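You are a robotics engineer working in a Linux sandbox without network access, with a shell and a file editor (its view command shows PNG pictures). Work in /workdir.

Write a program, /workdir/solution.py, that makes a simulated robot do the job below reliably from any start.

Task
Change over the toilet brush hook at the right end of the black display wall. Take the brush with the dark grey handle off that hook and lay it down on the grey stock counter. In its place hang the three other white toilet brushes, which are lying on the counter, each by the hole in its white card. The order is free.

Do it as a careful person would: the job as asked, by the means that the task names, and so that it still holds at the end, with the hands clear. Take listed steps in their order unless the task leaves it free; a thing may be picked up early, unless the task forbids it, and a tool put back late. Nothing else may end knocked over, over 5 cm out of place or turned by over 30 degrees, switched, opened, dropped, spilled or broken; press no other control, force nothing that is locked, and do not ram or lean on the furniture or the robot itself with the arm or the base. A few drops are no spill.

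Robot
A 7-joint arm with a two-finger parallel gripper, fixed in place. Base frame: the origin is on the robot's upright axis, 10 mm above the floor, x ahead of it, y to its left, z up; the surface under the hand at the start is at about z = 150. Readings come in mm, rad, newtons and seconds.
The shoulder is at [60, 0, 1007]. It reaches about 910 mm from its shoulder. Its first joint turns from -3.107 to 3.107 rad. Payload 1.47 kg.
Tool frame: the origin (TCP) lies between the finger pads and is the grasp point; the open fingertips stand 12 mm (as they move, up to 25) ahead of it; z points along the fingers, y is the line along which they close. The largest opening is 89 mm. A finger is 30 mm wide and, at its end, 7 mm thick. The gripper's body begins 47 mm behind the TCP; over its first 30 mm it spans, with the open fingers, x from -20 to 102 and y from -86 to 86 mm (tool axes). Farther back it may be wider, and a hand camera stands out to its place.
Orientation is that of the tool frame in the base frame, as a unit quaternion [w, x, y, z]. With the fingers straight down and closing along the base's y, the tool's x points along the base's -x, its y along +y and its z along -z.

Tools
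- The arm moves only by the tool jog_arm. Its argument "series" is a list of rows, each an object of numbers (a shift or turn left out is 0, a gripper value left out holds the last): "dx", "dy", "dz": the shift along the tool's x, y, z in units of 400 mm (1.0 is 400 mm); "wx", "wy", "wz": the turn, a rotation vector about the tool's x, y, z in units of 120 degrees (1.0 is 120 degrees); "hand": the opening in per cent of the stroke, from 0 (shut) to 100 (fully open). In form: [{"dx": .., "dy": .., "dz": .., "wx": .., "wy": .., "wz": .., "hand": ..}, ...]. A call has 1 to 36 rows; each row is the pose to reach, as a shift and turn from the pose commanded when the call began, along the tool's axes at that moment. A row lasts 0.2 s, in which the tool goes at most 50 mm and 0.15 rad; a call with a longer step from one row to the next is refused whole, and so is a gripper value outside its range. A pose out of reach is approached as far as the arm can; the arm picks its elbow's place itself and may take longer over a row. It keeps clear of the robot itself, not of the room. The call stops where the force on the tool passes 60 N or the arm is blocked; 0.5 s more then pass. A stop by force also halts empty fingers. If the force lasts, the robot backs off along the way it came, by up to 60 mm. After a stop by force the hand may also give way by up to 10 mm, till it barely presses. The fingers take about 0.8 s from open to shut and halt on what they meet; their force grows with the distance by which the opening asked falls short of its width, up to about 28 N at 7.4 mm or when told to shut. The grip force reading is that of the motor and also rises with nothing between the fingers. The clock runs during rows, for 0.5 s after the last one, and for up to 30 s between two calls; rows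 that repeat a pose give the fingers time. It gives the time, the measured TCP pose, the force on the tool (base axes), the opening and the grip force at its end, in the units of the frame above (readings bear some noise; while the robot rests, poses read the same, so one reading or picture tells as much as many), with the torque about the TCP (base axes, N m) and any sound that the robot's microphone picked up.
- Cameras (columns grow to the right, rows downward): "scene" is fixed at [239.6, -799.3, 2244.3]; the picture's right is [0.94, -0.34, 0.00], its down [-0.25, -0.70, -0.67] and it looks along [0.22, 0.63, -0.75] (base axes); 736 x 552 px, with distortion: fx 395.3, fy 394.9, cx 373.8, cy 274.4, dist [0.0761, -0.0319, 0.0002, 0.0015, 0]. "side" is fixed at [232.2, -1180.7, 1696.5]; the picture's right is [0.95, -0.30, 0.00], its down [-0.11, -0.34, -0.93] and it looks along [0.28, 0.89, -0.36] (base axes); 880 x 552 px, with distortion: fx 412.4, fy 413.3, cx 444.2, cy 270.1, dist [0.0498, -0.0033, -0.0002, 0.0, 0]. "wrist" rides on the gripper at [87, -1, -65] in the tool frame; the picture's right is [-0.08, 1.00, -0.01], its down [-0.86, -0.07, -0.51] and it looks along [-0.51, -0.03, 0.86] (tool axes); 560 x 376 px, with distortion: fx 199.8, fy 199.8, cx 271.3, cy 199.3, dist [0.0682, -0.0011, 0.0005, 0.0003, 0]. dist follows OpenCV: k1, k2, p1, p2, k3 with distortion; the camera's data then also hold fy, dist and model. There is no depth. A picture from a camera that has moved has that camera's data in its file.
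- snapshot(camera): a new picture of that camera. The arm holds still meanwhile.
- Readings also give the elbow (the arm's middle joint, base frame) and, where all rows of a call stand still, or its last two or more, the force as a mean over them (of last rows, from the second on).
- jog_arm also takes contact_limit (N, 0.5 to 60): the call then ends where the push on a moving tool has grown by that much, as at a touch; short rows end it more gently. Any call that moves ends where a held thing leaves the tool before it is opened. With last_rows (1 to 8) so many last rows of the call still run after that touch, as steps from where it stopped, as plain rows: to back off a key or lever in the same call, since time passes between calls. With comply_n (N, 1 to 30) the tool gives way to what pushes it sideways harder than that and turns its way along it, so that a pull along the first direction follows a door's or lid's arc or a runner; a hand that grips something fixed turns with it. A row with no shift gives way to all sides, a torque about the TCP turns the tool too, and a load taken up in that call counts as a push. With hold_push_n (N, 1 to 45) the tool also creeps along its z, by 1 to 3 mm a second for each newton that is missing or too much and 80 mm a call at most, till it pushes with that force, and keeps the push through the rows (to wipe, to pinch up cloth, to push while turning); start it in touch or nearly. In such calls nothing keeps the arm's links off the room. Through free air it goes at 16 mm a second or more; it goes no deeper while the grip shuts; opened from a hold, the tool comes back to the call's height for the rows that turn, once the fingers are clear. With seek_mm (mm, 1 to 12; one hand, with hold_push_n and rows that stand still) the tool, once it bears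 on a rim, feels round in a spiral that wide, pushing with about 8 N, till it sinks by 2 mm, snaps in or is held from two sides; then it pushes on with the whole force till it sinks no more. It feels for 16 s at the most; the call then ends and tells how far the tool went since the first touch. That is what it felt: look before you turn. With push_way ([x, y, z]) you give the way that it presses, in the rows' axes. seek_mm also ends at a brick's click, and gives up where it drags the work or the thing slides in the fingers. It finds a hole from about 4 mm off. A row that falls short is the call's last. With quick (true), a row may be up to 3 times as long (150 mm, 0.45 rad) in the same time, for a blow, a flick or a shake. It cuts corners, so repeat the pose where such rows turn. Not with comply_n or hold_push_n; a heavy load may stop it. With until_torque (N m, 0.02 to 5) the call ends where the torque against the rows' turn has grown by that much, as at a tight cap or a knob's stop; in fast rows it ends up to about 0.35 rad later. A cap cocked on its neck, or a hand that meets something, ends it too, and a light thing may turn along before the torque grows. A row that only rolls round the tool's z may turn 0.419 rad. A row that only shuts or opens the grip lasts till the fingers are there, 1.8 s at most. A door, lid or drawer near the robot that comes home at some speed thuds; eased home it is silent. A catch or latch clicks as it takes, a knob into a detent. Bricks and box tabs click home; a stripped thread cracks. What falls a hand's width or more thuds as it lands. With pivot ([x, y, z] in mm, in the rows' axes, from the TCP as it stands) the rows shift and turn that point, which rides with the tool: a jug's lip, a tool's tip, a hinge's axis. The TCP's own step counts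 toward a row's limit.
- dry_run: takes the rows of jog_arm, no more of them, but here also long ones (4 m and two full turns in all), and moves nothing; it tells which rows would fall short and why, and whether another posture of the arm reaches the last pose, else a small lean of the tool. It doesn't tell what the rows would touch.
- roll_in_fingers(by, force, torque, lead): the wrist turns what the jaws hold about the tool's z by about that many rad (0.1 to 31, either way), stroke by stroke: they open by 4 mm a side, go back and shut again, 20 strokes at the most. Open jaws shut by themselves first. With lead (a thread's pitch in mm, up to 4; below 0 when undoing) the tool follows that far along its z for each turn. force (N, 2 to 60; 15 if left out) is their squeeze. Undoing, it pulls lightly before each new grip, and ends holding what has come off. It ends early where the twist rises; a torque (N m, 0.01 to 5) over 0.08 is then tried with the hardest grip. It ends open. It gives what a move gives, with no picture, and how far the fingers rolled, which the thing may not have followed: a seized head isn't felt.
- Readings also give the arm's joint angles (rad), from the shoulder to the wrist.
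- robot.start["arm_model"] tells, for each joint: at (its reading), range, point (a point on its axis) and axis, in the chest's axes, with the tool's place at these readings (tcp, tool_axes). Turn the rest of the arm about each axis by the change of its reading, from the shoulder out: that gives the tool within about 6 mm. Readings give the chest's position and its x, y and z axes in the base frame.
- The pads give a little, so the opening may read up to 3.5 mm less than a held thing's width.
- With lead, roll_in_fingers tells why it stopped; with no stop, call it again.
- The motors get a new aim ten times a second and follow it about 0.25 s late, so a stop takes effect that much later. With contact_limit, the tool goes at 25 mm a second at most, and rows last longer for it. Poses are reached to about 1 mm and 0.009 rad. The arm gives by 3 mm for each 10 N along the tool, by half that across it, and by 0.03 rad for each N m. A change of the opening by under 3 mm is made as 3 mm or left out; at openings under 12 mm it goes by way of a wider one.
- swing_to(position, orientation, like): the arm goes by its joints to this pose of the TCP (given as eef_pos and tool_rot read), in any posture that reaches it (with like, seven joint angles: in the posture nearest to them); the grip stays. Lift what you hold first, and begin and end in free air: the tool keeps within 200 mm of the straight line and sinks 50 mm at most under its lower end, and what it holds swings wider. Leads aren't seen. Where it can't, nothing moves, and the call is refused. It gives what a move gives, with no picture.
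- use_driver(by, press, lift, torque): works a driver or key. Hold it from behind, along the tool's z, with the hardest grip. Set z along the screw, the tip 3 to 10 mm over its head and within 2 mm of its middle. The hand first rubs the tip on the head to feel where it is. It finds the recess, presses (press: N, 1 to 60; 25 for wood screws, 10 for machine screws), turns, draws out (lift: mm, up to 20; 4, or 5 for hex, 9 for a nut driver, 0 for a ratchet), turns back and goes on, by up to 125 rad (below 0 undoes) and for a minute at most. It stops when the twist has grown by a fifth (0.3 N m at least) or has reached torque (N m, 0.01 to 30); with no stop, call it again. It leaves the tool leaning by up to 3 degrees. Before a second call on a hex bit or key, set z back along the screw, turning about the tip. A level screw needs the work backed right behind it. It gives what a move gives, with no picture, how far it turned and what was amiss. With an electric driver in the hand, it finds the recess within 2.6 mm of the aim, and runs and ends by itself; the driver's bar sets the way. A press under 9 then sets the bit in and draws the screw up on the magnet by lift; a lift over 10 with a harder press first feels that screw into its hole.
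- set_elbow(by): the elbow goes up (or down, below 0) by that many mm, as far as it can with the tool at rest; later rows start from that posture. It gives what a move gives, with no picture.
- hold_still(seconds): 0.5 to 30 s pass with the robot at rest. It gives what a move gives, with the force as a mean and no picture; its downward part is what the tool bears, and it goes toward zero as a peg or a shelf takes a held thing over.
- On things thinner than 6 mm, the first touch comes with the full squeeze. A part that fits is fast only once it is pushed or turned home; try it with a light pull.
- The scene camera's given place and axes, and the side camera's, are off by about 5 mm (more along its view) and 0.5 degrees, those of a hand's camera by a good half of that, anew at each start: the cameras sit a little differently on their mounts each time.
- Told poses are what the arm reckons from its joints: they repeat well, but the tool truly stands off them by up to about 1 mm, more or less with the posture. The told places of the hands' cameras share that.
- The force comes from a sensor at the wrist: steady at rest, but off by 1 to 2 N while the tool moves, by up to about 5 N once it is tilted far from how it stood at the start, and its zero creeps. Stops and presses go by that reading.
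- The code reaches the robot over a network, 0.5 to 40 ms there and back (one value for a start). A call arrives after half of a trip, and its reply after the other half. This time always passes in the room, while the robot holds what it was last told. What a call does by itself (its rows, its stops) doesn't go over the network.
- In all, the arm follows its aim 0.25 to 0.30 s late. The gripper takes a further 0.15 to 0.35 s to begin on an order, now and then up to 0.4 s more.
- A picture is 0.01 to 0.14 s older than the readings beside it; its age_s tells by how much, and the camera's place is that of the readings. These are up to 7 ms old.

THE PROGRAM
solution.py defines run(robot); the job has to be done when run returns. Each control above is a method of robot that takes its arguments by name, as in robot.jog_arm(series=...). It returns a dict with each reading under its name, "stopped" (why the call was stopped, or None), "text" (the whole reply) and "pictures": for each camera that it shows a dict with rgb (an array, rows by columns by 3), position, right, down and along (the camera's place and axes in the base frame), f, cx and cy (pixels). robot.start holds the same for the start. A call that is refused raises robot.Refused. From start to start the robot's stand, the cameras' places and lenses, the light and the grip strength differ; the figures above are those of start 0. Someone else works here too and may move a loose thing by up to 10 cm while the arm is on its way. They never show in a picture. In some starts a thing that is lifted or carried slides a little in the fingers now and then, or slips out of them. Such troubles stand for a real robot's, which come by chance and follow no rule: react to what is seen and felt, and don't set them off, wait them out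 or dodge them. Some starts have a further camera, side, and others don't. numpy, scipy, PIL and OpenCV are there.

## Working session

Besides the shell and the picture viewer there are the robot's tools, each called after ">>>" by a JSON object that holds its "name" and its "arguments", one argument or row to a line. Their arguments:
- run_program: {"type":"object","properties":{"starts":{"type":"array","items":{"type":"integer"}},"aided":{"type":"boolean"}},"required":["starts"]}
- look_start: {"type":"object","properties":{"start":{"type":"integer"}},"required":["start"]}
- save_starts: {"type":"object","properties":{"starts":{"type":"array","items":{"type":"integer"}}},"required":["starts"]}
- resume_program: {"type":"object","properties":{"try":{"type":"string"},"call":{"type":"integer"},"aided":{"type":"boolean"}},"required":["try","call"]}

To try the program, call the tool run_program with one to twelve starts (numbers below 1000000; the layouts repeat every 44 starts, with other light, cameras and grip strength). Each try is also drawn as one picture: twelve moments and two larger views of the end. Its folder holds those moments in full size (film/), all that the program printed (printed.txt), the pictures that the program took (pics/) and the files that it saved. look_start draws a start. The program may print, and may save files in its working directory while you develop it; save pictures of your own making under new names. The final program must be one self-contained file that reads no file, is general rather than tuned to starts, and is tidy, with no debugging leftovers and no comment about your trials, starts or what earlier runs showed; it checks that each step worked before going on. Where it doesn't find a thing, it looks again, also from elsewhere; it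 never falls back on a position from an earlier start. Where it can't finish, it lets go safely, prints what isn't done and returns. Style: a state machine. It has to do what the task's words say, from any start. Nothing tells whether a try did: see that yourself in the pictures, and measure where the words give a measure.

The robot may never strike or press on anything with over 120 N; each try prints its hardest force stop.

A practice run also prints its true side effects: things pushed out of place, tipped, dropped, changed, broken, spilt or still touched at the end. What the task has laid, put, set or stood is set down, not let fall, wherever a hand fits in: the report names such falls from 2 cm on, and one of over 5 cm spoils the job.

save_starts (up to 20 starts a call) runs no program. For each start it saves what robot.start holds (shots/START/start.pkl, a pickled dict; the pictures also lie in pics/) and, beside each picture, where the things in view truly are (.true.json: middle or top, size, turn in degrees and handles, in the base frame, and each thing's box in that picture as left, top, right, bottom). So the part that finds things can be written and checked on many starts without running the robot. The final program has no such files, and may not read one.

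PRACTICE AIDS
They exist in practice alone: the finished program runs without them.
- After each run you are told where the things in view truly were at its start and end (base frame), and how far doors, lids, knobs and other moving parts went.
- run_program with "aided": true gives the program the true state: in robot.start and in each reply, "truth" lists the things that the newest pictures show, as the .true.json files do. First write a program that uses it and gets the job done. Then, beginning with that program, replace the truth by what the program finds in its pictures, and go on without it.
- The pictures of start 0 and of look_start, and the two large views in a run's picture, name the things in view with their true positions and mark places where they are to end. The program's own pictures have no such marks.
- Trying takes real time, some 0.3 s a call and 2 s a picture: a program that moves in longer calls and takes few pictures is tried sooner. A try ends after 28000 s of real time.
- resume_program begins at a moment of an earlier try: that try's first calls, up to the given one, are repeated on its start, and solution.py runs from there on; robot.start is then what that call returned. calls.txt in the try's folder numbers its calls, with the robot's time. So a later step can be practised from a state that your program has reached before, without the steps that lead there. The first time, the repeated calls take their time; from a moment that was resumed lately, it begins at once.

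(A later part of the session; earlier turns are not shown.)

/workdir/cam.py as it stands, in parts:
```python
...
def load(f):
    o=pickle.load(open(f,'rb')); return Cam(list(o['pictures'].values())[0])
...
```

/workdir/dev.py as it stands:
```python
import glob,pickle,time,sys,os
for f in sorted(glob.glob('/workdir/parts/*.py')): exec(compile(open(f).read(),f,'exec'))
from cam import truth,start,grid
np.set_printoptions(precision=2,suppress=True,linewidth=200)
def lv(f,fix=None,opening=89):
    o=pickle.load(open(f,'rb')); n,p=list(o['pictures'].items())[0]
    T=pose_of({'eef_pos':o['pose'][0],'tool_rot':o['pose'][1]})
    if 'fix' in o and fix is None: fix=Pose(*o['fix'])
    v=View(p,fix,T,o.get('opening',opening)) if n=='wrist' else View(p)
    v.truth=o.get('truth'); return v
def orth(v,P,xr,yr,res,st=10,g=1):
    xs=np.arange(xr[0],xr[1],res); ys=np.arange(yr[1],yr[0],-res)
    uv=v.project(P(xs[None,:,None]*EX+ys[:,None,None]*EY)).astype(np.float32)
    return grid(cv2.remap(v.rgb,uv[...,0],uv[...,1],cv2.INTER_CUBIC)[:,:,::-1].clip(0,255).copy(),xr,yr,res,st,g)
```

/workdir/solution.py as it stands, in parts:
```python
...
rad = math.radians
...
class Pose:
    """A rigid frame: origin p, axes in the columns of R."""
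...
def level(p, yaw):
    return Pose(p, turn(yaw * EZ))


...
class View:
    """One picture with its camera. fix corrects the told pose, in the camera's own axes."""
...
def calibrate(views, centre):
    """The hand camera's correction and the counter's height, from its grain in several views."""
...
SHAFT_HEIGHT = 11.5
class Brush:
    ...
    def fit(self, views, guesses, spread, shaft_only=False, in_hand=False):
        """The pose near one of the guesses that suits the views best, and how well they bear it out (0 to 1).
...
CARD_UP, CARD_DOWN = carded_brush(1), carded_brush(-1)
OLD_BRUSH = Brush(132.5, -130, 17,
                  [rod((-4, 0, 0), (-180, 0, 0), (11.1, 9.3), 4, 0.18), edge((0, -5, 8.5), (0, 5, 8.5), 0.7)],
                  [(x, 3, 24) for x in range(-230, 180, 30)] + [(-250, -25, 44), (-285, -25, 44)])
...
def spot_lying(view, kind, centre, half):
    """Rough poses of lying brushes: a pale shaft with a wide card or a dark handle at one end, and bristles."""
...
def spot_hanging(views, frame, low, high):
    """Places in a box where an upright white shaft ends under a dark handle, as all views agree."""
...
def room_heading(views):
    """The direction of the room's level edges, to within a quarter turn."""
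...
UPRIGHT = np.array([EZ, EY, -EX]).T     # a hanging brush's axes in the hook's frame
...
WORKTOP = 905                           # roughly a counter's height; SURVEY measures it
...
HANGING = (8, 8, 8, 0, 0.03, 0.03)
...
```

```bash
cd /workdir && sed -n 1110,1465p solution.py
```

```text
        self.hold(kind, pickup.hold.inverse())
        card_seen = self.see_held() > 1
        if abs(turn_vector((pickup.hold * self.held).R)[1]) > rad(20) or (pickup.rocking and not card_seen):
            self.lower(pose * pickup.end, 40)
            raise Trouble("the brush tips in the fingers")
        self.flops.pop()
        return State.HANG if pickup.rocking else State.LAY_DOWN

    def hang(self):
        """Thread the held brush's hole over the hook's tip, slide it to its place and let it go."""
        arm, kind = self.arm, self.kind
        self.counter_views = []
        attitude = self.attitude_for(kind, self.held.inverse(), Arm.STRAIN + 1.5)[0]
        if attitude is None:
            raise Trouble("the hook is out of reach with this grasp")
        front = self.on_hook(kind, IN_FRONT, attitude) * self.held.inverse()
        joints = arm.body.posture(front)[0]
        arm.travel(self.aside(front, joints), like=joints)
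        self.see_held()
        slot = max(set(SLOTS) - set(self.hung))
        try:
            offsets = ((0, 0, 0), (0, 0, 0), (0, 0, -3), (0, 0, 3), (0, 3, 0), (0, -3, 0))
            if not any(self.thread(attitude, self.hook.R @ offset) for offset in offsets):
                raise Trouble("the hole does not go over the hook")
            self.seat(slot, attitude)
        except Trouble:
            # A brush that has left the fingers may hang on the hook; the pictures below tell.
            if self.gripping():
                self.hook_measured = False
                self.draw(IN_FRONT)
                arm.line(self.aside(arm.pose, arm.joints))
                raise
        self.hung[slot] = kind
        self.failures.clear()
        away = self.hook.R @ (min(-45, IN_FRONT - self.depth()), 0, 35)
        self.let_go(JAWS)
        arm.line(arm.pose.shifted(away), 10)
        guesses = [self.on_hook(kind, slot, (0, rad(swing), 0)) for swing in (0, -4, 4)]
        pose, share = kind.fit([self.eyes.hand()], guesses, HUNG)
        hole = self.hook.inverse()(pose(kind.hole))
        if share < LIKELY or np.linalg.norm(hole[1:]) > 12 or len(self.hung) == len(SLOTS):
            return State.CHECK_HOOK
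        return self.next_step()

    def check_hook(self):
        """Count from the side how many of the brushes that were let go do hang on the hook."""
        views = self.eyes.tour(self.counter, *WALL_TOUR, self.stray)
        shafts = []
        for x in range(0, SLOTS[0] + 40, 12):
            pose, share = CARD_UP.fit(views, [self.on_hook(CARD_UP, x)], HUNG, shaft_only=True)
            place = self.hook.inverse()(pose(CARD_UP.balance * EX))
            if share > LIKELY and abs(place[1]) < 20 and all(abs(place[0] - other) > 15 for other in shafts):
                shafts.append(place[0])
        if len(shafts) < len(self.hung):
            self.failures[self.state] += 1
            if self.failures[self.state] % 2:
                return State.CHECK_HOOK
            self.hung = dict(list(self.hung.items())[:len(shafts)])
        return self.next_step()

    def check_counter(self):
        """See that the old brush lies on the counter."""
        for tour in (COUNTER_TOUR, WIDE_TOUR):
            views = self.eyes.tour(self.counter, *tour, self.stray)
            if self.see_old(views, guess_lying(views, OLD_BRUSH, self.counter)[:8]):
                return State.FINISH if len(self.hung) == len(SLOTS) else self.next_step()
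        raise Trouble("the old brush is not seen on the counter")

    def finish(self):
        """Put down whatever is still held, and tell what is left undone."""
        for yaw in (0, 180, 90, -90):
            if self.kind and self.gripping():
                middle = self.counter * level(self.kind.height * EZ, rad(yaw))
                try:
                    self.set_down(middle * Pose(-self.kind.balance * EX), 60)
                except (Trouble, self.robot.Refused) as trouble:
                    print(f"FINISH: {trouble}")
        undone = [text for done, text in (
            (self.old_off, "the brush with the dark grey handle has not been taken off the hook"),
            (self.old_lies, "the brush with the dark grey handle is not seen lying on the counter"),
            (len(self.hung) == len(SLOTS), f"only {len(self.hung)} of the {len(SLOTS)} new brushes hang on the hook"),
            (not self.gripping(), "a brush is still in the hand")) if not done]
        print("Not done: " + "; ".join(undone) if undone else "Done: the hook is changed over.")

    # ------------------------------------------------------------ shared steps

    @property
    def stray(self):
        """Each new attempt at a state looks from somewhere else."""
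        return min(40, 15 * self.failures[self.state])

    def furnish(self, counter, hook=None):
        """Tell the arm what to keep off: the counter, the walls, the hook and the goods to its left."""
        far, body = 2000, self.arm.body
        body.walls = [(counter, (330, -far, -far), (far, far, far)), (counter, (200, 170, -far), (far, far, far))]
        body.goods = [(counter, (-290, -far, -far), (far, 170, 40)), (counter, (-far, -far, -far), (far, far, -70))]
        if hook:
            body.walls += [(hook, (85, 105, -90), (far, far, far)), (hook, (-60, 270, -far), (far, far, far)),
                           (hook, (-far, -12, -far), (-255, far, -475))]
            body.goods += [(hook, (-20, -10, -10), (far, 10, 150)), (hook, (8, -45, -450), (far, 45, 0))]
        else:
            body.goods += [(counter, (-40, 560, 290), (far, far, far)), (counter, (-far, 605, -far), (-240, far, 280))]

    def gripping(self):
        """Whether the jaws rest on a shaft, across its wide or its narrow side."""
        return 7 < self.arm.width < 26

    def hold(self, kind, held=None):
        self.kind, self.held = kind, held
        self.arm.body.load = np.c_[held(kind.discs * (1, 1, 0)), kind.discs[:, 2]] if kind else np.zeros((0, 4))

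    def let_go(self, opening):
        self.arm.grip(opening)
        self.hold(None)

    def rise(self):
        """Go straight up from the counter."""
        for height, pace in ((35, 8), (HOVER - 35, 20)):
            self.arm.line(self.arm.within_reach(self.arm.pose.shifted(height * EZ)), pace)

    def take(self, kind, pose, grip):
        """Go round a brush's shaft and close on it."""
        self.arm.line(self.arm.within_reach(pose * grip.shifted(35 * EZ)))
        self.arm.line(pose * grip, 3, contact_limit=6)
        if not self.arm.at(pose * grip):
            raise Trouble("the fingers do not get round the shaft")
        self.arm.grip(0)
        if not self.gripping():
            raise Trouble("the fingers did not close on the shaft")
        self.hold(kind, self.arm.pose.inverse() * pose)

    def set_down(self, place, highest):
        """Carry the held brush over a place on the counter, and lay it there."""
        self.arm.travel(self.arm.within_reach((place * self.held.inverse()).shifted(HOVER * EZ)))
        self.see_held()
        if self.arm.body.posture(place * self.held.inverse())[1] > 2 * Arm.STRAIN:
            raise Trouble("the brush has shifted in the fingers, and its place is out of reach")
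        self.lower(place * self.held.inverse(), highest)

    def lower(self, tool, highest):
        """Sink till the brush is borne, with the fingertips at most highest above the counter, and let go."""
        arm = self.arm
        bottom = tool.shifted((self.counter.p[2] - tool(FINGERTIPS)[:, 2].min()) * EZ)
        arm.line(arm.within_reach(bottom.shifted((highest + 25) * EZ)))
        for _ in range(3):
            arm.line(bottom.shifted(-10 * EZ), 2, contact_limit=2.5)
            height = arm.pose.p[2] - bottom.p[2]
            if height < 16:
                break
        if self.gripping() and not -5 < height < highest:
            self.rise()
            raise Trouble("the brush does not come to rest on the counter's top")
        self.let_go(JAWS - 6)
        self.rise()

    def see_old(self, views, guesses):
        """Tell whether the old brush lies on the counter near one of the guesses."""
        self.old_lies = any(OLD_BRUSH.fit(views, along(guess), LAID)[1] > SURE for guess in guesses)
        return self.old_lies

    def fit_held(self, view, shaft_only):
        """How a picture shows the brush to sit in the fingers, and how well. The pads keep its shaft midway."""
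        axis = self.held.R[:, 0]
        midway = Pose(self.held.p * (1, 0, 1), turn(np.cross(axis, unit(axis * (1, 0, 1)))) @ self.held.R)
        pinch = Pose(midway(self.kind.balance * EX))
        swings = (0, -10, 10, -20, 20) + ((-30, 30, -40, 40) if shaft_only else ())
        guesses = [view.tool * pinch * Pose(R=turn(rad(swing) * EY)) * pinch.inverse() * midway * Pose(slip * EX)
                   for swing in swings for slip in ((0,) if shaft_only else (0, -15, 15, -30))]
        spread = np.multiply(HELD, (1, 1, 1, self.kind is not OLD_BRUSH, 1, 1))
        pose, share = self.kind.fit([view], guesses, spread, shaft_only, in_hand=True)
        return view.tool.inverse() * pose, share

    def see_held(self, least=0):
        """Note how the brush sits in the fingers, if its hole has moved that far; tell how many parts showed it."""
        view = self.eyes.hand()
        if not self.gripping():
            raise Trouble("the brush slipped out")
        kind = self.kind
        in_sight = len(kind.parts_in_sight([view], view.tool * self.held))
        for parts in (in_sight, 1) if in_sight > 1 else (1,):
            held, share = self.fit_held(view, parts == 1)
            if share > LIKELY:
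                if np.linalg.norm(held(kind.hole) - self.held(kind.hole)) >= least:
                    self.hold(kind, held)
                return parts
        return 0

    def on_wire(self, x):
        """The point of the hook's wire at x; beyond the tip the way levels off."""
        return self.hook((x, 0, np.interp(x, (1.5 * TIP[0], 0), (1.5 * TIP[2], 0))))

    def on_hook(self, kind, x, attitude=(0, 0, 0)):
        """The pose of a brush with its hole round the wire at x."""
        return Pose(self.on_wire(x), self.hook.R @ turn(attitude) @ UPRIGHT) * Pose(-kind.hole)

    def depth(self):
        """How far behind the hook's bend the held brush's hole is."""
        return self.hook.inverse()((self.arm.pose * self.held)(self.kind.hole))[0]

    def aside(self, front, joints):
        """From a tool pose and posture before the hook, the easiest pose to the right: there is room for a swing."""
        poses = [level(front.p + self.hook.R @ BESIDE, rad(yaw)) * Pose(R=front.R) for yaw in (-20, -10, 0, 10)]
        return min(poses, key=lambda pose: round(self.arm.body.posture(pose, like=joints)[1], 0))

    def draw(self, depth):
        """Shift the held brush along the wire to a depth; tell whether it went freely."""
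        start, now = self.arm.pose, self.depth()
        return self.arm.follow([start.shifted(self.on_wire(x) - self.on_wire(now))
                                for x in np.linspace(now, depth, 30)], contact_limit=10)

    def thread(self, attitude, offset):
        """One try at the hook's tip. A miss swings the brush in the fingers, which the camera sees."""
        arm, kind = self.arm, self.kind

        def tool(x):
            return self.on_hook(kind, x, attitude).shifted(offset) * self.held.inverse()

        free = arm.line(tool(IN_FRONT - 3), 5, contact_limit=6)
        if not (free and self.see_held() > 1 and arm.line(tool(IN_FRONT), 5)):
            raise Trouble("the card cannot be brought before the hook")
        for begin, end in ((IN_FRONT + 3, -8), (-6, THREADED)):
            free = arm.follow([tool(x) for x in range(begin, end + 1, 2)], contact_limit=6)
            if not (self.see_held(11) and free and self.depth() > TIP[0] + 8):
                self.draw(IN_FRONT - 5)
                return False
        return True

    def seat(self, slot, attitude):
        """Turn the threaded brush upright, feel for the wire, and slide the brush clear of it to its place."""
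        arm, kind = self.arm, self.kind
        poses = [self.on_hook(kind, THREADED + share * (min(SLOTS) - THREADED), (1 - share) * attitude)
                 for share in np.linspace(0, 1, 20)]
        arm.follow([pose * self.held.inverse() for pose in poses], contact_limit=10)
        self.settle()
        if slot > min(SLOTS):
            arm.line(arm.pose.shifted(EYE_PLAY * EZ), 1)
            self.draw(slot)
            self.settle()

    def settle(self):
        """Lower the threaded brush till the hook bears it."""
        arm = self.arm
        before = arm.rest()
        for _ in range(10):
            arm.line(arm.pose.shifted(-1.2 * EZ))
            if arm.reading["force"][2] - before[2] > 1.5:
                return
        raise Trouble("the hook does not bear the brush")

    def pickups_for_hanging(self, kind):
        """Pickups, cheapest first, that reach the hook and leave the card's lower end in the camera's sight."""
        pickups = []
        for first, last in itertools.product((0, 20), (30, 35, 40, 44, 48)):
            lengths = [11, 20]      # of the card's part in sight: the least, and enough
            for shift in range(-2, 40, 2):
                pickup = Pickup(kind.balance + shift, rad(first), rad(last))
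                shown = [x for x in lengths if self.eyes.would_see(
                    pickup.hold.inverse()([(x, y, kind.face * CARD_OFFSET) for y in (-42, 42)]))]
                if shown:
                    cost = (max(0, shift) / 7) ** 2 + first / 5 + abs(last - 44) / 8 + (20 - shown[-1]) / 3
                    pickups.append((cost + self.attitude_for(kind, pickup.hold, Arm.STRAIN - 1.5)[1], pickup))
                    lengths = lengths[len(shown):]
        pickups = sorted((way for way in pickups if way[0] < math.inf), key=lambda way: way[0])
        return [(cost - pickups[0][0], pickup) for cost, pickup in pickups]

    def attitude_for(self, kind, grip, most_strain):
        """The best way to bring a brush before the hook in this grasp, and its cost; (None, inf) out of reach."""
        best = None, math.inf
        for extra, attitude in sorted(ATTITUDES, key=lambda way: way[0]):
            if extra < best[1]:
                strain = self.arm.body.posture(self.on_hook(kind, IN_FRONT, attitude) * grip)[1]
                if strain < most_strain and extra + 1.5 * strain < best[1]:
                    best = attitude, extra + 1.5 * strain
        return best

    def ways_to_take(self, kind, pose):
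        """Choices of pickup for a lying brush. Those that failed or only serve to move it cost more each time."""
        ways = list(self.pickups[kind])
        for tilt, shift in itertools.product(range(-35, 36, 5), (6, -2, 14)) if self.shifts < self.MOST_SHIFTS else ():
            cost = 5 + 3 * self.shifts + abs(tilt) / 10 + abs(shift - 6) / 8
            ways.append((cost, Pickup(kind.balance + shift, rad(tilt), rad(tilt))))
        choices = []
        for cost, pickup in ways:
            cost += 4 * sum((pose * pickup.end).near(flop, 7, 0.05) for flop in self.flops)
            choices.append((cost, [pose * grip for grip in pickup.stations], (kind, pose, pickup)))
        return choices

    def free_place(self, views, vacated):
        """The pose on the counter at which the held brush has room and is within easy reach."""
        kind, plan, cell, half = self.kind, self.plan, PLAN_CELL, PLAN_HALF
        bare = bare_counter(views, plan)[0]
        if vacated:
            for middle, radius in zip(vacated(kind.discs * (1, 1, 0)), kind.discs[:, 2]):
                bare |= np.linalg.norm((plan - middle)[..., :2], axis=2) < radius + 12
        bare &= self.top
        room = np.float32(ndimage.distance_transform_edt(bare) - ndimage.distance_transform_edt(~bare)) * cell
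        now = self.held.inverse()
        if kind is OLD_BRUSH:
            ways = [((roll / 12) ** 2, roll, [now]) for roll in (0, -10, 10, -20, 20)]
        else:
            later = self.pickups[kind][:3] + [(20, Pickup(kind.balance, tilt, tilt)) for tilt in (-0.2, 0.2)]
            ways = [(cost, 0, [now] + pickup.stations) for cost, pickup in later]
        well_inside = ndimage.distance_transform_edt(self.top) * cell > 60
        spots = floor_plan(kind.height * EZ, half, cell)[::7, ::7][well_inside[::7, ::7]]
        choices = []
        for (cost, roll, grips), yaw in itertools.product(ways, range(0, 360, 5)):
            turned = Pose(R=turn(rad(yaw) * EZ) @ turn(rad(roll) * EX)) * Pose(-kind.balance * EX)
            discs = spots[:, None, :2] + turned(kind.discs * (1, 1, 0))[:, :2]
            gaps = (sample(room, (discs + half) / cell) - kind.discs[:, 2]).min(axis=1)
            stretch = np.max([self.arm.body.stretch(self.counter * turned * grip, spots @ self.counter.R.T)
                              for grip in grips], axis=0)
            costs = cost + (np.maximum(0, 25 - gaps) / 8) ** 2 + (np.maximum(0, stretch - 590) / 30) ** 2
            costs[(gaps < -10) | (stretch > 643)] = math.inf
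            if costs.min() < math.inf:
                place = self.counter * turned.shifted(spots[costs.argmin()])
                choices.append((costs.min(), [place * grip for grip in grips], place))
        return self.arm.easiest(choices)


def along(pose):
    """A brush's pose, and the same a little either way along its shaft."""
    return [pose * Pose(x * EX) for x in (0, -15, 15)]


def guess_lying(views, kind, counter):
    """Rough poses of brushes on the counter, the likeliest first."""
    spots = [spot for view in views for spot in spot_lying(view, kind, counter.p, 560)]
    return [pose for pose, _ in sorted(spots, key=lambda spot: -spot[1])]


def find_lying(views, counter, spread):
    """The new brushes that lie on the counter, each as (kind, pose)."""
    found = []
    for guess in guess_lying(views, CARD_UP, counter)[:16]:
        if any(np.all(np.abs(pose.inverse()(guess.p)) < (120, 20, 40)) for _, pose in found):
            continue
        kind = CARD_DOWN if handle_shows(views, guess) else CARD_UP
        pose, share = kind.fit(views, along(guess), spread)
        if share > SURE:
            found.append((kind, pose))
    return found


def handle_shows(views, pose):
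    """Whether a lying brush has its coloured handle on top of its card."""
    card = pose([[(x, y, 5) for x in range(70, 125, 5)] for y in range(-20, 21, 2)])
    ratios = []
    for view in views:
        pale, seen = view.read(view.pale, card)
        if seen.all():
            ratios.append(pale.mean(axis=1).min() / (pale.mean(axis=1).max() + 1))
    return bool(ratios) and np.median(ratios) < 0.6


def run(robot):
    Job(robot).run()
```

>>> {"name": "run_program", "arguments": {
  "starts": [331,332,333,334,335,336,338,339,341,342,344,345]
}}

```text
start 331: the program ran to its end; ended at 617 s after 465 calls; force stops 0; side effects: none; picture: runs/051_start331/film.png
truly, at the start (base frame, mm): rim brush middle [504.0, 246.0, 1448.0], turned -88.0 degrees; orange-handled curved toilet brush middle [523.0, -460.0, 915.0], turned 92.0 degrees; brush hook top [612.0, 267.0, 1651.0], turned -88.0 degrees; orange-handled curved toilet brush middle [584.0, -288.0, 914.0], turned 92.0 degrees; brown-handled curved toilet brush middle [460.0, -370.0, 913.0], turned -88.0 degrees
truly, at the end (base frame, mm): rim brush middle [534.0, -599.0, 917.0], turned -95.0 degrees; orange-handled curved toilet brush middle [503.0, 260.0, 1433.0], turned -88.0 degrees; brush hook top [612.0, 267.0, 1651.0], turned -88.0 degrees; orange-handled curved toilet brush middle [602.0, 269.0, 1433.0], turned 92.0 degrees; brown-handled curved toilet brush middle [555.0, 267.0, 1433.0], turned 92.0 degrees; light switch rocker middle [856.0, -475.0, 1235.0], turned to 7.0 degrees (shut -7.0, open 7.0)
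truly, parts that move: light switch rocker turns from -7 (shut) to 7 (open) degrees: 7 at the start, 7 to 7 on the way, 7 at the end; top stock counter drawer slides from 0 (shut) to 475 (open) mm: 0 at the start, 0 to 0 on the way, 0 at the end; brush ticket holder turns from 0 (shut) to 80 (open) degrees: 0 at the start, 0 to 0 on the way, 0 at the end; squeegee ticket holder turns from 0 (shut) to 120 (open) degrees: 0 at the start, 0 to 0 on the way, 0 at the end; second squeegee ticket holder turns from 0 (shut) to 120 (open) degrees: 0 at the start, 0 to 0 on the way, 0 at the end; mop ticket holder turns from 0 (shut) to 120 (open) degrees: 0 at the start, 0 to 0 on the way, 0 at the end; second stock counter drawer slides from 0 (shut) to 475 (open) mm: 0 at the start, 0 to 0 on the way, 0 at the end
Done: the hook is changed over.

start 332: the program ran to its end; ended at 674 s after 522 calls; force stops 0; side effects: none; picture: runs/051_start332/film.png
truly, at the start (base frame, mm): rim brush middle [460.0, 175.0, 1461.0], turned -93.0 degrees; orange-handled curved toilet brush middle [414.0, -531.0, 928.0], turned 87.0 degrees; brush hook top [570.0, 185.0, 1664.0], turned -93.0 degrees; orange-handled curved toilet brush middle [491.0, -364.0, 926.0], turned 87.0 degrees; brown-handled curved toilet brush middle [360.0, -436.0, 926.0], turned -93.0 degrees
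truly, at the end (base frame, mm): rim brush middle [413.0, -648.0, 930.0], turned -94.0 degrees; orange-handled curved toilet brush middle [459.0, 188.0, 1445.0], turned -94.0 degrees; brush hook top [570.0, 185.0, 1664.0], turned -93.0 degrees; orange-handled curved toilet brush middle [557.0, 188.0, 1445.0], turned 88.0 degrees; brown-handled curved toilet brush middle [510.0, 191.0, 1445.0], turned 87.0 degrees; light switch rocker middle [745.0, -576.0, 1247.0], turned to 7.0 degrees (shut -7.0, open 7.0)
truly, parts that move: top stock counter drawer slides from 0 (shut) to 475 (open) mm: 0 at the start, 0 to 0 on the way, 0 at the end; light switch rocker turns from -7 (shut) to 7 (open) degrees: 7 at the start, 7 to 7 on the way, 7 at the end; brush ticket holder turns from 0 (shut) to 80 (open) degrees: 0 at the start, 0 to 0 on the way, 0 at the end; squeegee ticket holder turns from 0 (shut) to 120 (open) degrees: 0 at the start, 0 to 0 on the way, 0 at the end; second squeegee ticket holder turns from 0 (shut) to 120 (open) degrees: 0 at the start, 0 to 0 on the way, 0 at the end; mop ticket holder turns from 0 (shut) to 120 (open) degrees: 0 at the start, 0 to 0 on the way, 0 at the end; second stock counter drawer slides from 0 (shut) to 475 (open) mm: 0 at the start, 0 to 0 on the way, 0 at the end
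Done: the hook is changed over.

start 333: the program ran to its end; ended at 659 s after 499 calls; force stops 0; side effects: none; picture: runs/051_start333/film.png
truly, at the start (base frame, mm): rim brush middle [520.0, 265.0, 1465.0], turned -95.0 degrees; orange-handled curved toilet brush middle [412.0, -445.0, 932.0], turned 84.0 degrees; brush hook top [630.0, 271.0, 1668.0], turned -95.0 degrees; orange-handled curved toilet brush middle [531.0, -275.0, 931.0], turned 84.0 degrees; brown-handled curved toilet brush middle [438.0, -358.0, 930.0], turned -95.0 degrees
truly, at the end (base frame, mm): rim brush middle [416.0, -600.0, 934.0], turned -76.0 degrees; orange-handled curved toilet brush middle [525.0, 279.0, 1450.0], turned -95.0 degrees; brush hook top [630.0, 271.0, 1668.0], turned -95.0 degrees; orange-handled curved toilet brush middle [620.0, 275.0, 1450.0], turned 85.0 degrees; brown-handled curved toilet brush middle [574.0, 279.0, 1449.0], turned 84.0 degrees; light switch rocker middle [777.0, -496.0, 1252.0], turned to 7.0 degrees (shut -7.0, open 7.0)
truly, parts that move: light switch rocker turns from -7 (shut) to 7 (open) degrees: 7 at the start, 7 to 7 on the way, 7 at the end; brush ticket holder turns from 0 (shut) to 80 (open) degrees: 0 at the start, 0 to 0 on the way, 0 at the end; squeegee ticket holder turns from 0 (shut) to 120 (open) degrees: 0 at the start, 0 to 0 on the way, 0 at the end; second squeegee ticket holder turns from 0 (shut) to 120 (open) degrees: 0 at the start, 0 to 0 on the way, 0 at the end; mop ticket holder turns from 0 (shut) to 120 (open) degrees: 0 at the start, 0 to 0 on the way, 0 at the end
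Done: the hook is changed over.

start 334: the program ran to its end; ended at 620 s after 493 calls; force stops 0; side effects: none; picture: runs/051_start334/film.png
truly, at the start (base frame, mm): rim brush middle [579.0, -225.0, 1461.0], turned -139.0 degrees; stock counter worktop top [-244.0, -974.0, 914.0], turned -139.0 degrees; orange-handled curved toilet brush middle [41.0, -683.0, 927.0], turned 41.0 degrees; brush hook top [663.0, -297.0, 1664.0], turned -139.0 degrees; orange-handled curved toilet brush middle [213.0, -622.0, 926.0], turned 41.0 degrees; brown-handled curved toilet brush middle [71.0, -577.0, 926.0], turned -139.0 degrees
truly, at the end (base frame, mm): rim brush middle [-40.0, -781.0, 929.0], turned -139.0 degrees; stock counter worktop top [-244.0, -974.0, 914.0], turned -139.0 degrees; orange-handled curved toilet brush middle [591.0, -218.0, 1445.0], turned -139.0 degrees; brush hook top [663.0, -297.0, 1664.0], turned -139.0 degrees; orange-handled curved toilet brush middle [661.0, -291.0, 1445.0], turned 41.0 degrees; brown-handled curved toilet brush middle [624.0, -247.0, 1445.0], turned 43.0 degrees; light switch rocker middle [238.0, -952.0, 1247.0], turned to 7.0 degrees (shut -7.0, open 7.0)
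truly, parts that move: top stock counter drawer slides from 0 (shut) to 475 (open) mm: 0 at the start, 0 to 0 on the way, 0 at the end; light switch rocker turns from -7 (shut) to 7 (open) degrees: 7 at the start, 7 to 7 on the way, 7 at the end; brush ticket holder turns from 0 (shut) to 80 (open) degrees: 0 at the start, 0 to 0 on the way, 0 at the end; squeegee ticket holder turns from 0 (shut) to 120 (open) degrees: 0 at the start, 0 to 0 on the way, 0 at the end; second squeegee ticket holder turns from 0 (shut) to 120 (open) degrees: 0 at the start, 0 to 0 on the way, 0 at the end; mop ticket holder turns from 0 (shut) to 120 (open) degrees: 0 at the start, 0 to 0 on the way, 0 at the end; second stock counter drawer slides from 0 (shut) to 475 (open) mm: 0 at the start, 0 to 0 on the way, 0 at the end
LAY_DOWN: the brush has shifted in the fingers, and its place is out of reach
Done: the hook is changed over.

start 335: the program ran to its end; ended at 600 s after 467 calls; force stops 0; side effects: none; picture: runs/051_start335/film.png
truly, at the start (base frame, mm): rim brush middle [610.0, -173.0, 1450.0], turned -136.0 degrees; stock counter worktop top [-167.0, -971.0, 904.0], turned -136.0 degrees; orange-handled curved toilet brush middle [100.0, -663.0, 916.0], turned 44.0 degrees; brush hook top [697.0, -240.0, 1653.0], turned -136.0 degrees; orange-handled curved toilet brush middle [268.0, -592.0, 915.0], turned 44.0 degrees; brown-handled curved toilet brush middle [124.0, -556.0, 915.0], turned -136.0 degrees
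truly, at the end (base frame, mm): rim brush middle [5.0, -779.0, 918.0], turned -131.0 degrees; stock counter worktop top [-167.0, -971.0, 904.0], turned -136.0 degrees; orange-handled curved toilet brush middle [620.0, -164.0, 1434.0], turned -136.0 degrees; brush hook top [697.0, -240.0, 1653.0], turned -136.0 degrees; orange-handled curved toilet brush middle [689.0, -228.0, 1434.0], turned 44.0 degrees; brown-handled curved toilet brush middle [659.0, -197.0, 1434.0], turned 44.0 degrees; light switch rocker middle [313.0, -920.0, 1236.0], turned to 7.0 degrees (shut -7.0, open 7.0)
truly, parts that move: light switch rocker turns from -7 (shut) to 7 (open) degrees: 7 at the start, 7 to 7 on the way, 7 at the end; top stock counter drawer slides from 0 (shut) to 475 (open) mm: 0 at the start, 0 to 0 on the way, 0 at the end; brush ticket holder turns from 0 (shut) to 80 (open) degrees: 0 at the start, 0 to 0 on the way, 0 at the end; squeegee ticket holder turns from 0 (shut) to 120 (open) degrees: 0 at the start, 0 to 0 on the way, 0 at the end; second squeegee ticket holder turns from 0 (shut) to 120 (open) degrees: 0 at the start, 0 to 0 on the way, 0 at the end; mop ticket holder turns from 0 (shut) to 120 (open) degrees: 0 at the start, 0 to 0 on the way, 0 at the end; second stock counter drawer slides from 0 (shut) to 475 (open) mm: 0 at the start, 0 to 0 on the way, 0 at the end
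Done: the hook is changed over.

start 336: the program ran to its end; ended at 651 s after 495 calls; force stops 0; side effects: none; picture: runs/051_start336/film.png
truly, at the start (base frame, mm): rim brush middle [496.0, 324.0, 1458.0], turned -90.0 degrees; orange-handled curved toilet brush middle [493.0, -383.0, 924.0], turned 90.0 degrees; brush hook top [605.0, 341.0, 1661.0], turned -90.0 degrees; orange-handled curved toilet brush middle [560.0, -212.0, 923.0], turned 90.0 degrees; brown-handled curved toilet brush middle [433.0, -291.0, 922.0], turned -90.0 degrees
truly, at the end (base frame, mm): rim brush middle [515.0, -530.0, 926.0], turned -81.0 degrees; orange-handled curved toilet brush middle [494.0, 338.0, 1442.0], turned -90.0 degrees; brush hook top [605.0, 341.0, 1661.0], turned -90.0 degrees; orange-handled curved toilet brush middle [597.0, 344.0, 1442.0], turned 90.0 degrees; brown-handled curved toilet brush middle [549.0, 344.0, 1442.0], turned 90.0 degrees; light switch rocker middle [826.0, -408.0, 1244.0], turned to 7.0 degrees (shut -7.0, open 7.0)
truly, parts that move: light switch rocker turns from -7 (shut) to 7 (open) degrees: 7 at the start, 7 to 7 on the way, 7 at the end; brush ticket holder turns from 0 (shut) to 80 (open) degrees: 0 at the start, 0 to 0 on the way, 0 at the end; squeegee ticket holder turns from 0 (shut) to 120 (open) degrees: 0 at the start, 0 to 0 on the way, 0 at the end; mop ticket holder turns from 0 (shut) to 120 (open) degrees: 0 at the start, 0 to 0 on the way, 0 at the end
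Done: the hook is changed over.

start 338: the program ran to its end; ended at 618 s after 479 calls; force stops 0; side effects: none; picture: runs/051_start338/film.png
truly, at the start (base frame, mm): rim brush middle [598.0, -70.0, 1451.0], turned -129.0 degrees; stock counter worktop top [-79.0, -954.0, 905.0], turned -129.0 degrees; orange-handled curved toilet brush middle [149.0, -617.0, 918.0], turned 51.0 degrees; brush hook top [693.0, -126.0, 1655.0], turned -129.0 degrees; orange-handled curved toilet brush middle [309.0, -526.0, 917.0], turned 51.0 degrees; brown-handled curved toilet brush middle [160.0, -508.0, 916.0], turned -129.0 degrees
truly, at the end (base frame, mm): rim brush middle [52.0, -783.0, 920.0], turned -129.0 degrees; stock counter worktop top [-79.0, -954.0, 905.0], turned -129.0 degrees; orange-handled curved toilet brush middle [609.0, -62.0, 1436.0], turned -129.0 degrees; brush hook top [693.0, -126.0, 1655.0], turned -129.0 degrees; orange-handled curved toilet brush middle [686.0, -118.0, 1436.0], turned 51.0 degrees; brown-handled curved toilet brush middle [651.0, -89.0, 1436.0], turned 51.0 degrees; light switch rocker middle [391.0, -847.0, 1238.0], turned to 7.0 degrees (shut -7.0, open 7.0)
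truly, parts that move: light switch rocker turns from -7 (shut) to 7 (open) degrees: 7 at the start, 7 to 7 on the way, 7 at the end; brush ticket holder turns from 0 (shut) to 80 (open) degrees: 0 at the start, 0 to 0 on the way, 0 at the end; squeegee ticket holder turns from 0 (shut) to 120 (open) degrees: 0 at the start, 0 to 0 on the way, 0 at the end; second squeegee ticket holder turns from 0 (shut) to 120 (open) degrees: 0 at the start, 0 to 0 on the way, 0 at the end; mop ticket holder turns from 0 (shut) to 120 (open) degrees: 0 at the start, 0 to 0 on the way, 0 at the end; second stock counter drawer slides from 0 (shut) to 475 (open) mm: 0 at the start, 0 to 0 on the way, 0 at the end
Done: the hook is changed over.

start 339: the program ran to its end; ended at 631 s after 451 calls; force stops 0; side effects: none; picture: runs/051_start339/film.png
truly, at the start (base frame, mm): rim brush middle [236.0, 539.0, 1455.0], turned -50.0 degrees; stock counter worktop top [976.0, -292.0, 909.0], turned -50.0 degrees; orange-handled curved toilet brush middle [655.0, -20.0, 922.0], turned 130.0 degrees; brush hook top [308.0, 622.0, 1658.0], turned -50.0 degrees; orange-handled curved toilet brush middle [629.0, 169.0, 920.0], turned 130.0 degrees; brown-handled curved toilet brush middle [564.0, 34.0, 920.0], turned -50.0 degrees
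truly, at the end (base frame, mm): rim brush middle [814.0, -111.0, 924.0], turned -50.0 degrees; stock counter worktop top [976.0, -292.0, 909.0], turned -50.0 degrees; orange-handled curved toilet brush middle [212.0, 537.0, 1439.0], turned -52.0 degrees; brush hook top [308.0, 622.0, 1658.0], turned -50.0 degrees; orange-handled curved toilet brush middle [300.0, 619.0, 1439.0], turned 130.0 degrees; brown-handled curved toilet brush middle [263.0, 587.0, 1439.0], turned 132.0 degrees; light switch rocker middle [959.0, 190.0, 1241.0], turned to 7.0 degrees (shut -7.0, open 7.0)
truly, parts that move: light switch rocker turns from -7 (shut) to 7 (open) degrees: 7 at the start, 7 to 7 on the way, 7 at the end; top stock counter drawer slides from 0 (shut) to 475 (open) mm: 0 at the start, 0 to 0 on the way, 0 at the end; brush ticket holder turns from 0 (shut) to 80 (open) degrees: 0 at the start, 0 to 0 on the way, 0 at the end; squeegee ticket holder turns from 0 (shut) to 120 (open) degrees: 0 at the start, 0 to 0 on the way, 0 at the end; second squeegee ticket holder turns from 0 (shut) to 120 (open) degrees: 0 at the start, 0 to 0 on the way, 0 at the end; second stock counter drawer slides from 0 (shut) to 475 (open) mm: 0 at the start, 0 to 0 on the way, 0 at the end; third stock counter drawer slides from 0 (shut) to 475 (open) mm: 0 at the start, 0 to 0 on the way, 0 at the end
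Done: the hook is changed over.

start 341: the program ran to its end; ended at 620 s after 473 calls; force stops 0; side effects: none; picture: runs/051_start341/film.png
truly, at the start (base frame, mm): rim brush middle [554.0, 233.0, 1450.0], turned -96.0 degrees; orange-handled curved toilet brush middle [446.0, -478.0, 917.0], turned 84.0 degrees; brush hook top [664.0, 239.0, 1653.0], turned -96.0 degrees; orange-handled curved toilet brush middle [565.0, -307.0, 915.0], turned 84.0 degrees; brown-handled curved toilet brush middle [472.0, -391.0, 915.0], turned -95.0 degrees
truly, at the end (base frame, mm): rim brush middle [494.0, -644.0, 919.0], turned -96.0 degrees; orange-handled curved toilet brush middle [560.0, 246.0, 1434.0], turned -93.0 degrees; brush hook top [664.0, 239.0, 1653.0], turned -96.0 degrees; orange-handled curved toilet brush middle [655.0, 242.0, 1434.0], turned 85.0 degrees; brown-handled curved toilet brush middle [608.0, 247.0, 1434.0], turned 85.0 degrees; light switch rocker middle [811.0, -529.0, 1236.0], turned to 7.0 degrees (shut -7.0, open 7.0)
truly, parts that move: light switch rocker turns from -7 (shut) to 7 (open) degrees: 7 at the start, 7 to 7 on the way, 7 at the end; top stock counter drawer slides from 0 (shut) to 475 (open) mm: 0 at the start, 0 to 0 on the way, 0 at the end; brush ticket holder turns from 0 (shut) to 80 (open) degrees: 15.7 at the start, 15.7 to 15.7 on the way, 15.7 at the end; squeegee ticket holder turns from 0 (shut) to 120 (open) degrees: 0 at the start, 0 to 0 on the way, 0 at the end; second squeegee ticket holder turns from 0 (shut) to 120 (open) degrees: 0 at the start, 0 to 0 on the way, 0 at the end; mop ticket holder turns from 0 (shut) to 120 (open) degrees: 0 at the start, 0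 to 0 on the way, 0 at the end
Done: the hook is changed over.

start 342: the program ran to its end; ended at 626 s after 479 calls; force stops 0; side effects: none; picture: runs/051_start342/film.png
truly, at the start (base frame, mm): rim brush middle [540.0, 249.0, 1465.0], turned -97.0 degrees; orange-handled curved toilet brush middle [454.0, -453.0, 932.0], turned 83.0 degrees; brush hook top [650.0, 253.0, 1668.0], turned -97.0 degrees; orange-handled curved toilet brush middle [540.0, -291.0, 931.0], turned 83.0 degrees; brown-handled curved toilet brush middle [405.0, -355.0, 930.0], turned -97.0 degrees
truly, at the end (base frame, mm): rim brush middle [467.0, -600.0, 934.0], turned -97.0 degrees; orange-handled curved toilet brush middle [547.0, 262.0, 1450.0], turned -97.0 degrees; brush hook top [650.0, 253.0, 1668.0], turned -97.0 degrees; orange-handled curved toilet brush middle [643.0, 257.0, 1449.0], turned 83.0 degrees; brown-handled curved toilet brush middle [591.0, 263.0, 1449.0], turned 84.0 degrees; light switch rocker middle [782.0, -517.0, 1252.0], turned to 7.0 degrees (shut -7.0, open 7.0)
truly, parts that move: top stock counter drawer slides from 0 (shut) to 475 (open) mm: 0 at the start, 0 to 0 on the way, 0 at the end; light switch rocker turns from -7 (shut) to 7 (open) degrees: 7 at the start, 7 to 7 on the way, 7 at the end; brush ticket holder turns from 0 (shut) to 80 (open) degrees: 0 at the start, 0 to 0 on the way, 0 at the end; squeegee ticket holder turns from 0 (shut) to 120 (open) degrees: 0 at the start, 0 to 0 on the way, 0 at the end; second squeegee ticket holder turns from 0 (shut) to 120 (open) degrees: 0 at the start, 0 to 0 on the way, 0 at the end; second stock counter drawer slides from 0 (shut) to 475 (open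) mm: 0 at the start, 0 to 0 on the way, 0 at the end
Done: the hook is changed over.

start 344: the program ran to its end; ended at 618 s after 474 calls; force stops 0; side effects: none; picture: runs/051_start344/film.png
truly, at the start (base frame, mm): rim brush middle [575.0, -140.0, 1458.0], turned -131.0 degrees; orange-handled curved toilet brush middle [108.0, -670.0, 925.0], turned 49.0 degrees; brush hook top [668.0, -199.0, 1661.0], turned -131.0 degrees; orange-handled curved toilet brush middle [270.0, -585.0, 923.0], turned 49.0 degrees; brown-handled curved toilet brush middle [123.0, -562.0, 923.0], turned -131.0 degrees
truly, at the end (base frame, mm): rim brush middle [38.0, -794.0, 927.0], turned -132.0 degrees; orange-handled curved toilet brush middle [585.0, -131.0, 1442.0], turned -130.0 degrees; brush hook top [668.0, -199.0, 1661.0], turned -131.0 degrees; orange-handled curved toilet brush middle [662.0, -190.0, 1442.0], turned 50.0 degrees; brown-handled curved toilet brush middle [627.0, -160.0, 1442.0], turned 44.0 degrees; light switch rocker middle [342.0, -909.0, 1245.0], turned to 7.0 degrees (shut -7.0, open 7.0)
truly, parts that move: light switch rocker turns from -7 (shut) to 7 (open) degrees: 7 at the start, 7 to 7 on the way, 7 at the end; brush ticket holder turns from 0 (shut) to 80 (open) degrees: 9.2 at the start, 9.2 to 9.2 on the way, 9.2 at the end; squeegee ticket holder turns from 0 (shut) to 120 (open) degrees: 0 at the start, 0 to 0 on the way, 0 at the end; second squeegee ticket holder turns from 0 (shut) to 120 (open) degrees: 0 at the start, 0 to 0 on the way, 0 at the end; mop ticket holder turns from 0 (shut) to 120 (open) degrees: 0 at the start, 0 to 0 on the way, 0 at the end
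Done: the hook is changed over.

start 345: the program ran to its end; ended at 674 s after 503 calls; force stops 0; side effects: none; picture: runs/051_start345/film.png
truly, at the start (base frame, mm): rim brush middle [433.0, 293.0, 1459.0], turned -88.0 degrees; stock counter worktop top [494.0, -819.0, 913.0], turned -88.0 degrees; orange-handled curved toilet brush middle [413.0, -426.0, 926.0], turned 91.0 degrees; brush hook top [542.0, 312.0, 1662.0], turned -88.0 degrees; orange-handled curved toilet brush middle [510.0, -242.0, 924.0], turned 91.0 degrees; brown-handled curved toilet brush middle [429.0, -336.0, 924.0], turned -88.0 degrees
truly, at the end (base frame, mm): rim brush middle [488.0, -602.0, 928.0], turned -90.0 degrees; stock counter worktop top [494.0, -819.0, 913.0], turned -88.0 degrees; orange-handled curved toilet brush middle [439.0, 307.0, 1443.0], turned -88.0 degrees; brush hook top [542.0, 312.0, 1662.0], turned -88.0 degrees; orange-handled curved toilet brush middle [533.0, 314.0, 1443.0], turned 92.0 degrees; brown-handled curved toilet brush middle [488.0, 313.0, 1443.0], turned 92.0 degrees; light switch rocker middle [782.0, -431.0, 1246.0], turned to 7.0 degrees (shut -7.0, open 7.0)
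truly, parts that move: top stock counter drawer slides from 0 (shut) to 475 (open) mm: 0 at the start, 0 to 0 on the way, 0 at the end; light switch rocker turns from -7 (shut) to 7 (open) degrees: 7 at the start, 7 to 7 on the way, 7 at the end; second stock counter drawer slides from 0 (shut) to 475 (open) mm: 0 at the start, 0 to 0 on the way, 0 at the end; brush ticket holder turns from 0 (shut) to 80 (open) degrees: 0 at the start, 0 to 0 on the way, 0 at the end; squeegee ticket holder turns from 0 (shut) to 120 (open) degrees: -0.4 at the start, -0.4 to -0.4 on the way, -0.4 at the end; second squeegee ticket holder turns from 0 (shut) to 120 (open) degrees: 0 at the start, 0 to 0 on the way, 0 at the end; mop ticket holder turns from 0 (shut) to 120 (open) degrees: 0 at the start, 0 to 0 on the way, 0 at the end; third stock counter drawer slides from 0 (shut) to 475 (open) mm: 0 at the start, 0 to 0 on the way, 0 at the end
Done: the hook is changed over.
```

View /workdir/runs/051_start334/film.png

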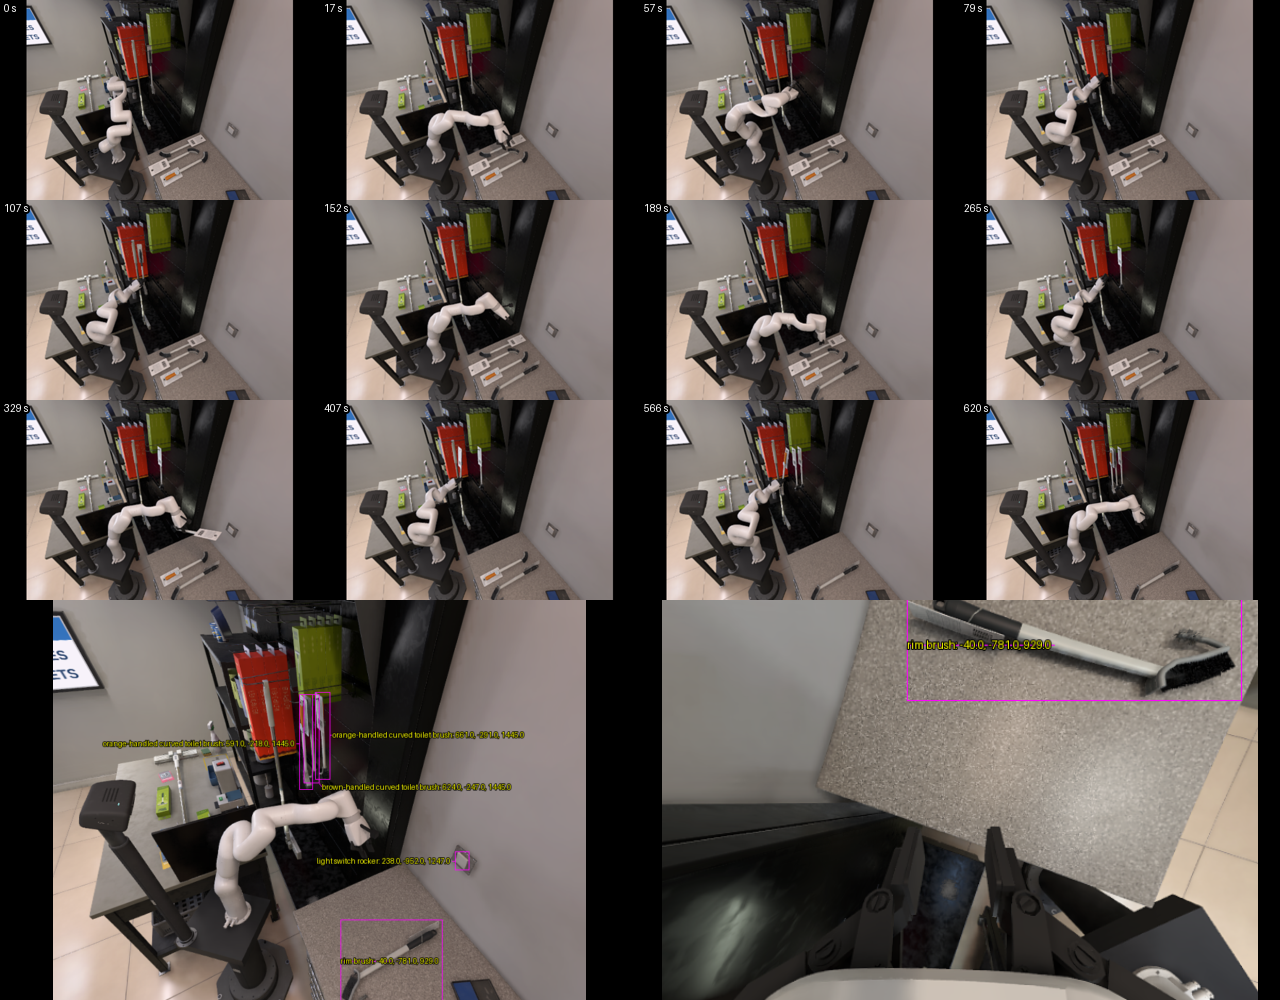

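```bash
cd /workdir && ls runs/050_start328/pics | head -40; cat runs/050_start328/pics/047_wrist.json; echo; sed -n 1,3p runs/050_start328/calls.txt | cut -c1-300; ls runs/050_start328; head -c 1500 t42.py
```

```text
000_scene.json
000_scene.png
000_side.json
000_side.png
000_wrist.json
000_wrist.png
001_scene.json
001_scene.png
012_wrist.json
012_wrist.png
016_wrist.json
016_wrist.png
019_wrist.json
019_wrist.png
028_wrist.json
028_wrist.png
035_wrist.json
035_wrist.png
047_wrist.json
047_wrist.png
056_wrist.json
056_wrist.png
066_wrist.json
066_wrist.png
073_wrist.json
073_wrist.png
082_wrist.json
082_wrist.png
090_wrist.json
090_wrist.png
100_wrist.json
100_wrist.png
105_wrist.json
105_wrist.png
110_wrist.json
110_wrist.png
113_wrist.json
113_wrist.png
118_wrist.json
118_wrist.png
{"position": [385.0, -60.2, 1490.6], "right": [0.7185, -0.6913, 0.0766], "down": [-0.0893, -0.2009, -0.9755], "along": [0.6898, 0.6941, -0.2061], "f": 206.1, "cx": 273.9, "cy": 190.2, "fy": 206.6, "dist": [0.0349, -0.0115, 0.0018, -0.0007, 0], "model": "radial", "age_s": 0.043}
1 0.1 s snapshot
2 5.2 s jog_arm
3 6.7 s swing_to
calls.txt
film
film.png
pics
printed.txt
solution.py
exec(open('dev.py').read())
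import re,io,contextlib
for r in sorted(sum((glob.glob('runs/'+a+'*') for a in sys.argv[1:]),[])):
    L=open(r+'/log.txt').read().split('\n'); num=lambda l:[float(x) for x in re.findall(r'-?\d+\.\d*',l)]
    c=num([l for l in L if l.startswith('counter')][0]); C=level(c[:3],rad(c[5]))
    segs=[]
    for l in L:
        if l.startswith('=='): segs.append([l.split()[1],[],None])
        if l.startswith('  pic'): segs[-1][1].append(int(l.split()[1]))
        if l.startswith('  place'): segs[-1][2]=num(l)
    o=r[5:]; j=Job.__new__(Job)
    V=lambda ns:[lv(f'{r}/w{n:03d}.pkl') for n in ns]
    lay=[s for s in segs if s[0]=='LAY_DOWN'][0]; p=lay[2]
    with contextlib.redirect_stdout(io.StringIO()):
        o+=f" lay {j.see_old(V(lay[1][-1:]),[level(p[:3],rad(p[5]))*Pose(-OLD_BRUSH.balance*EX)])} {OLD_BRUSH.shares}"
        for name in ('SURVEY','PICK','CHECK_COUNTER'):
            s=[s for s in segs if s[0]==name]
            if not s: continue
            v=V(s[0][1][:3]); g=guess_lying(v,OLD_BRUSH,C)[:8]
            o+=f" | {name[:2]} "+' '.join(f'{OLD_BRUSH.fit(v,along(x),LAID)[1]:.2f}'[1:] for x in g[:5])
    print(o,flush=True)
```

```bash
cd /workdir && cat > t51.py <<'EOF'
import json, numpy as np
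from PIL import Image
from solution import *
d='runs/050_start328/pics/'
def V(n,fix=None):
    p=json.load(open(f'{d}{n:03d}_wrist.json')); p['rgb']=np.array(Image.open(f'{d}{n:03d}_wrist.png').convert('RGB'))
    return View(p,fix)
sc=json.load(open(d+'001_scene.json')); sc['rgb']=np.array(Image.open(d+'001_scene.png').convert('RGB')); sc=View(sc)
sh=np.array([60,0,1007.])
spots=[(p((-70,0,-SHAFT_HEIGHT)),s) for p,s in spot_lying(sc,CARD_UP,np.r_[sh[:2],WORKTOP],1050)]
places,scores=map(np.array,zip(*spots))
g=(np.linalg.norm(places-places[:,None],axis=2)<220)*scores**4
mid=np.average(places,axis=0,weights=g[g.sum(axis=1).argmax()])
b=math.atan2(*(mid-sh)[1::-1])
vs=[V(n) for n in (12,16,19,28,35)]
fix,mid[2]=calibrate(vs,mid)
C=level(mid,b+(room_heading(vs)-b)%rad(90)); room=Pose(sh,C.R)
print(mid.round(),np.degrees(C.yaw))
for ns in ((47,56,66),(73,82,90)):
    vs=[V(n,fix) for n in ns]
    print(ns)
    for place,s in spot_hanging(vs,room,(280,-100,300),(850,520,750)):
        pose,share=OLD_BRUSH.fit(vs,[Pose(place,room.R@UPRIGHT)],HANGING)
        print('  ',place.round(),round(s,2),pose.p.round(),round(share,2))
EOF
python3 t51.py
```

```text
[ 532. -318.  911.] 1.549999999999999
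(47, 56, 66)
   [ 499.  324. 1523.] 0.96 [ 505.  338. 1520.] 0.71
   [ 385.   97. 1523.] 0.28 [ 386.   98. 1532.] 0.3
(73, 82, 90)
   [ 499.  324. 1515.] 0.87 [ 504.  336. 1520.] 0.95
```

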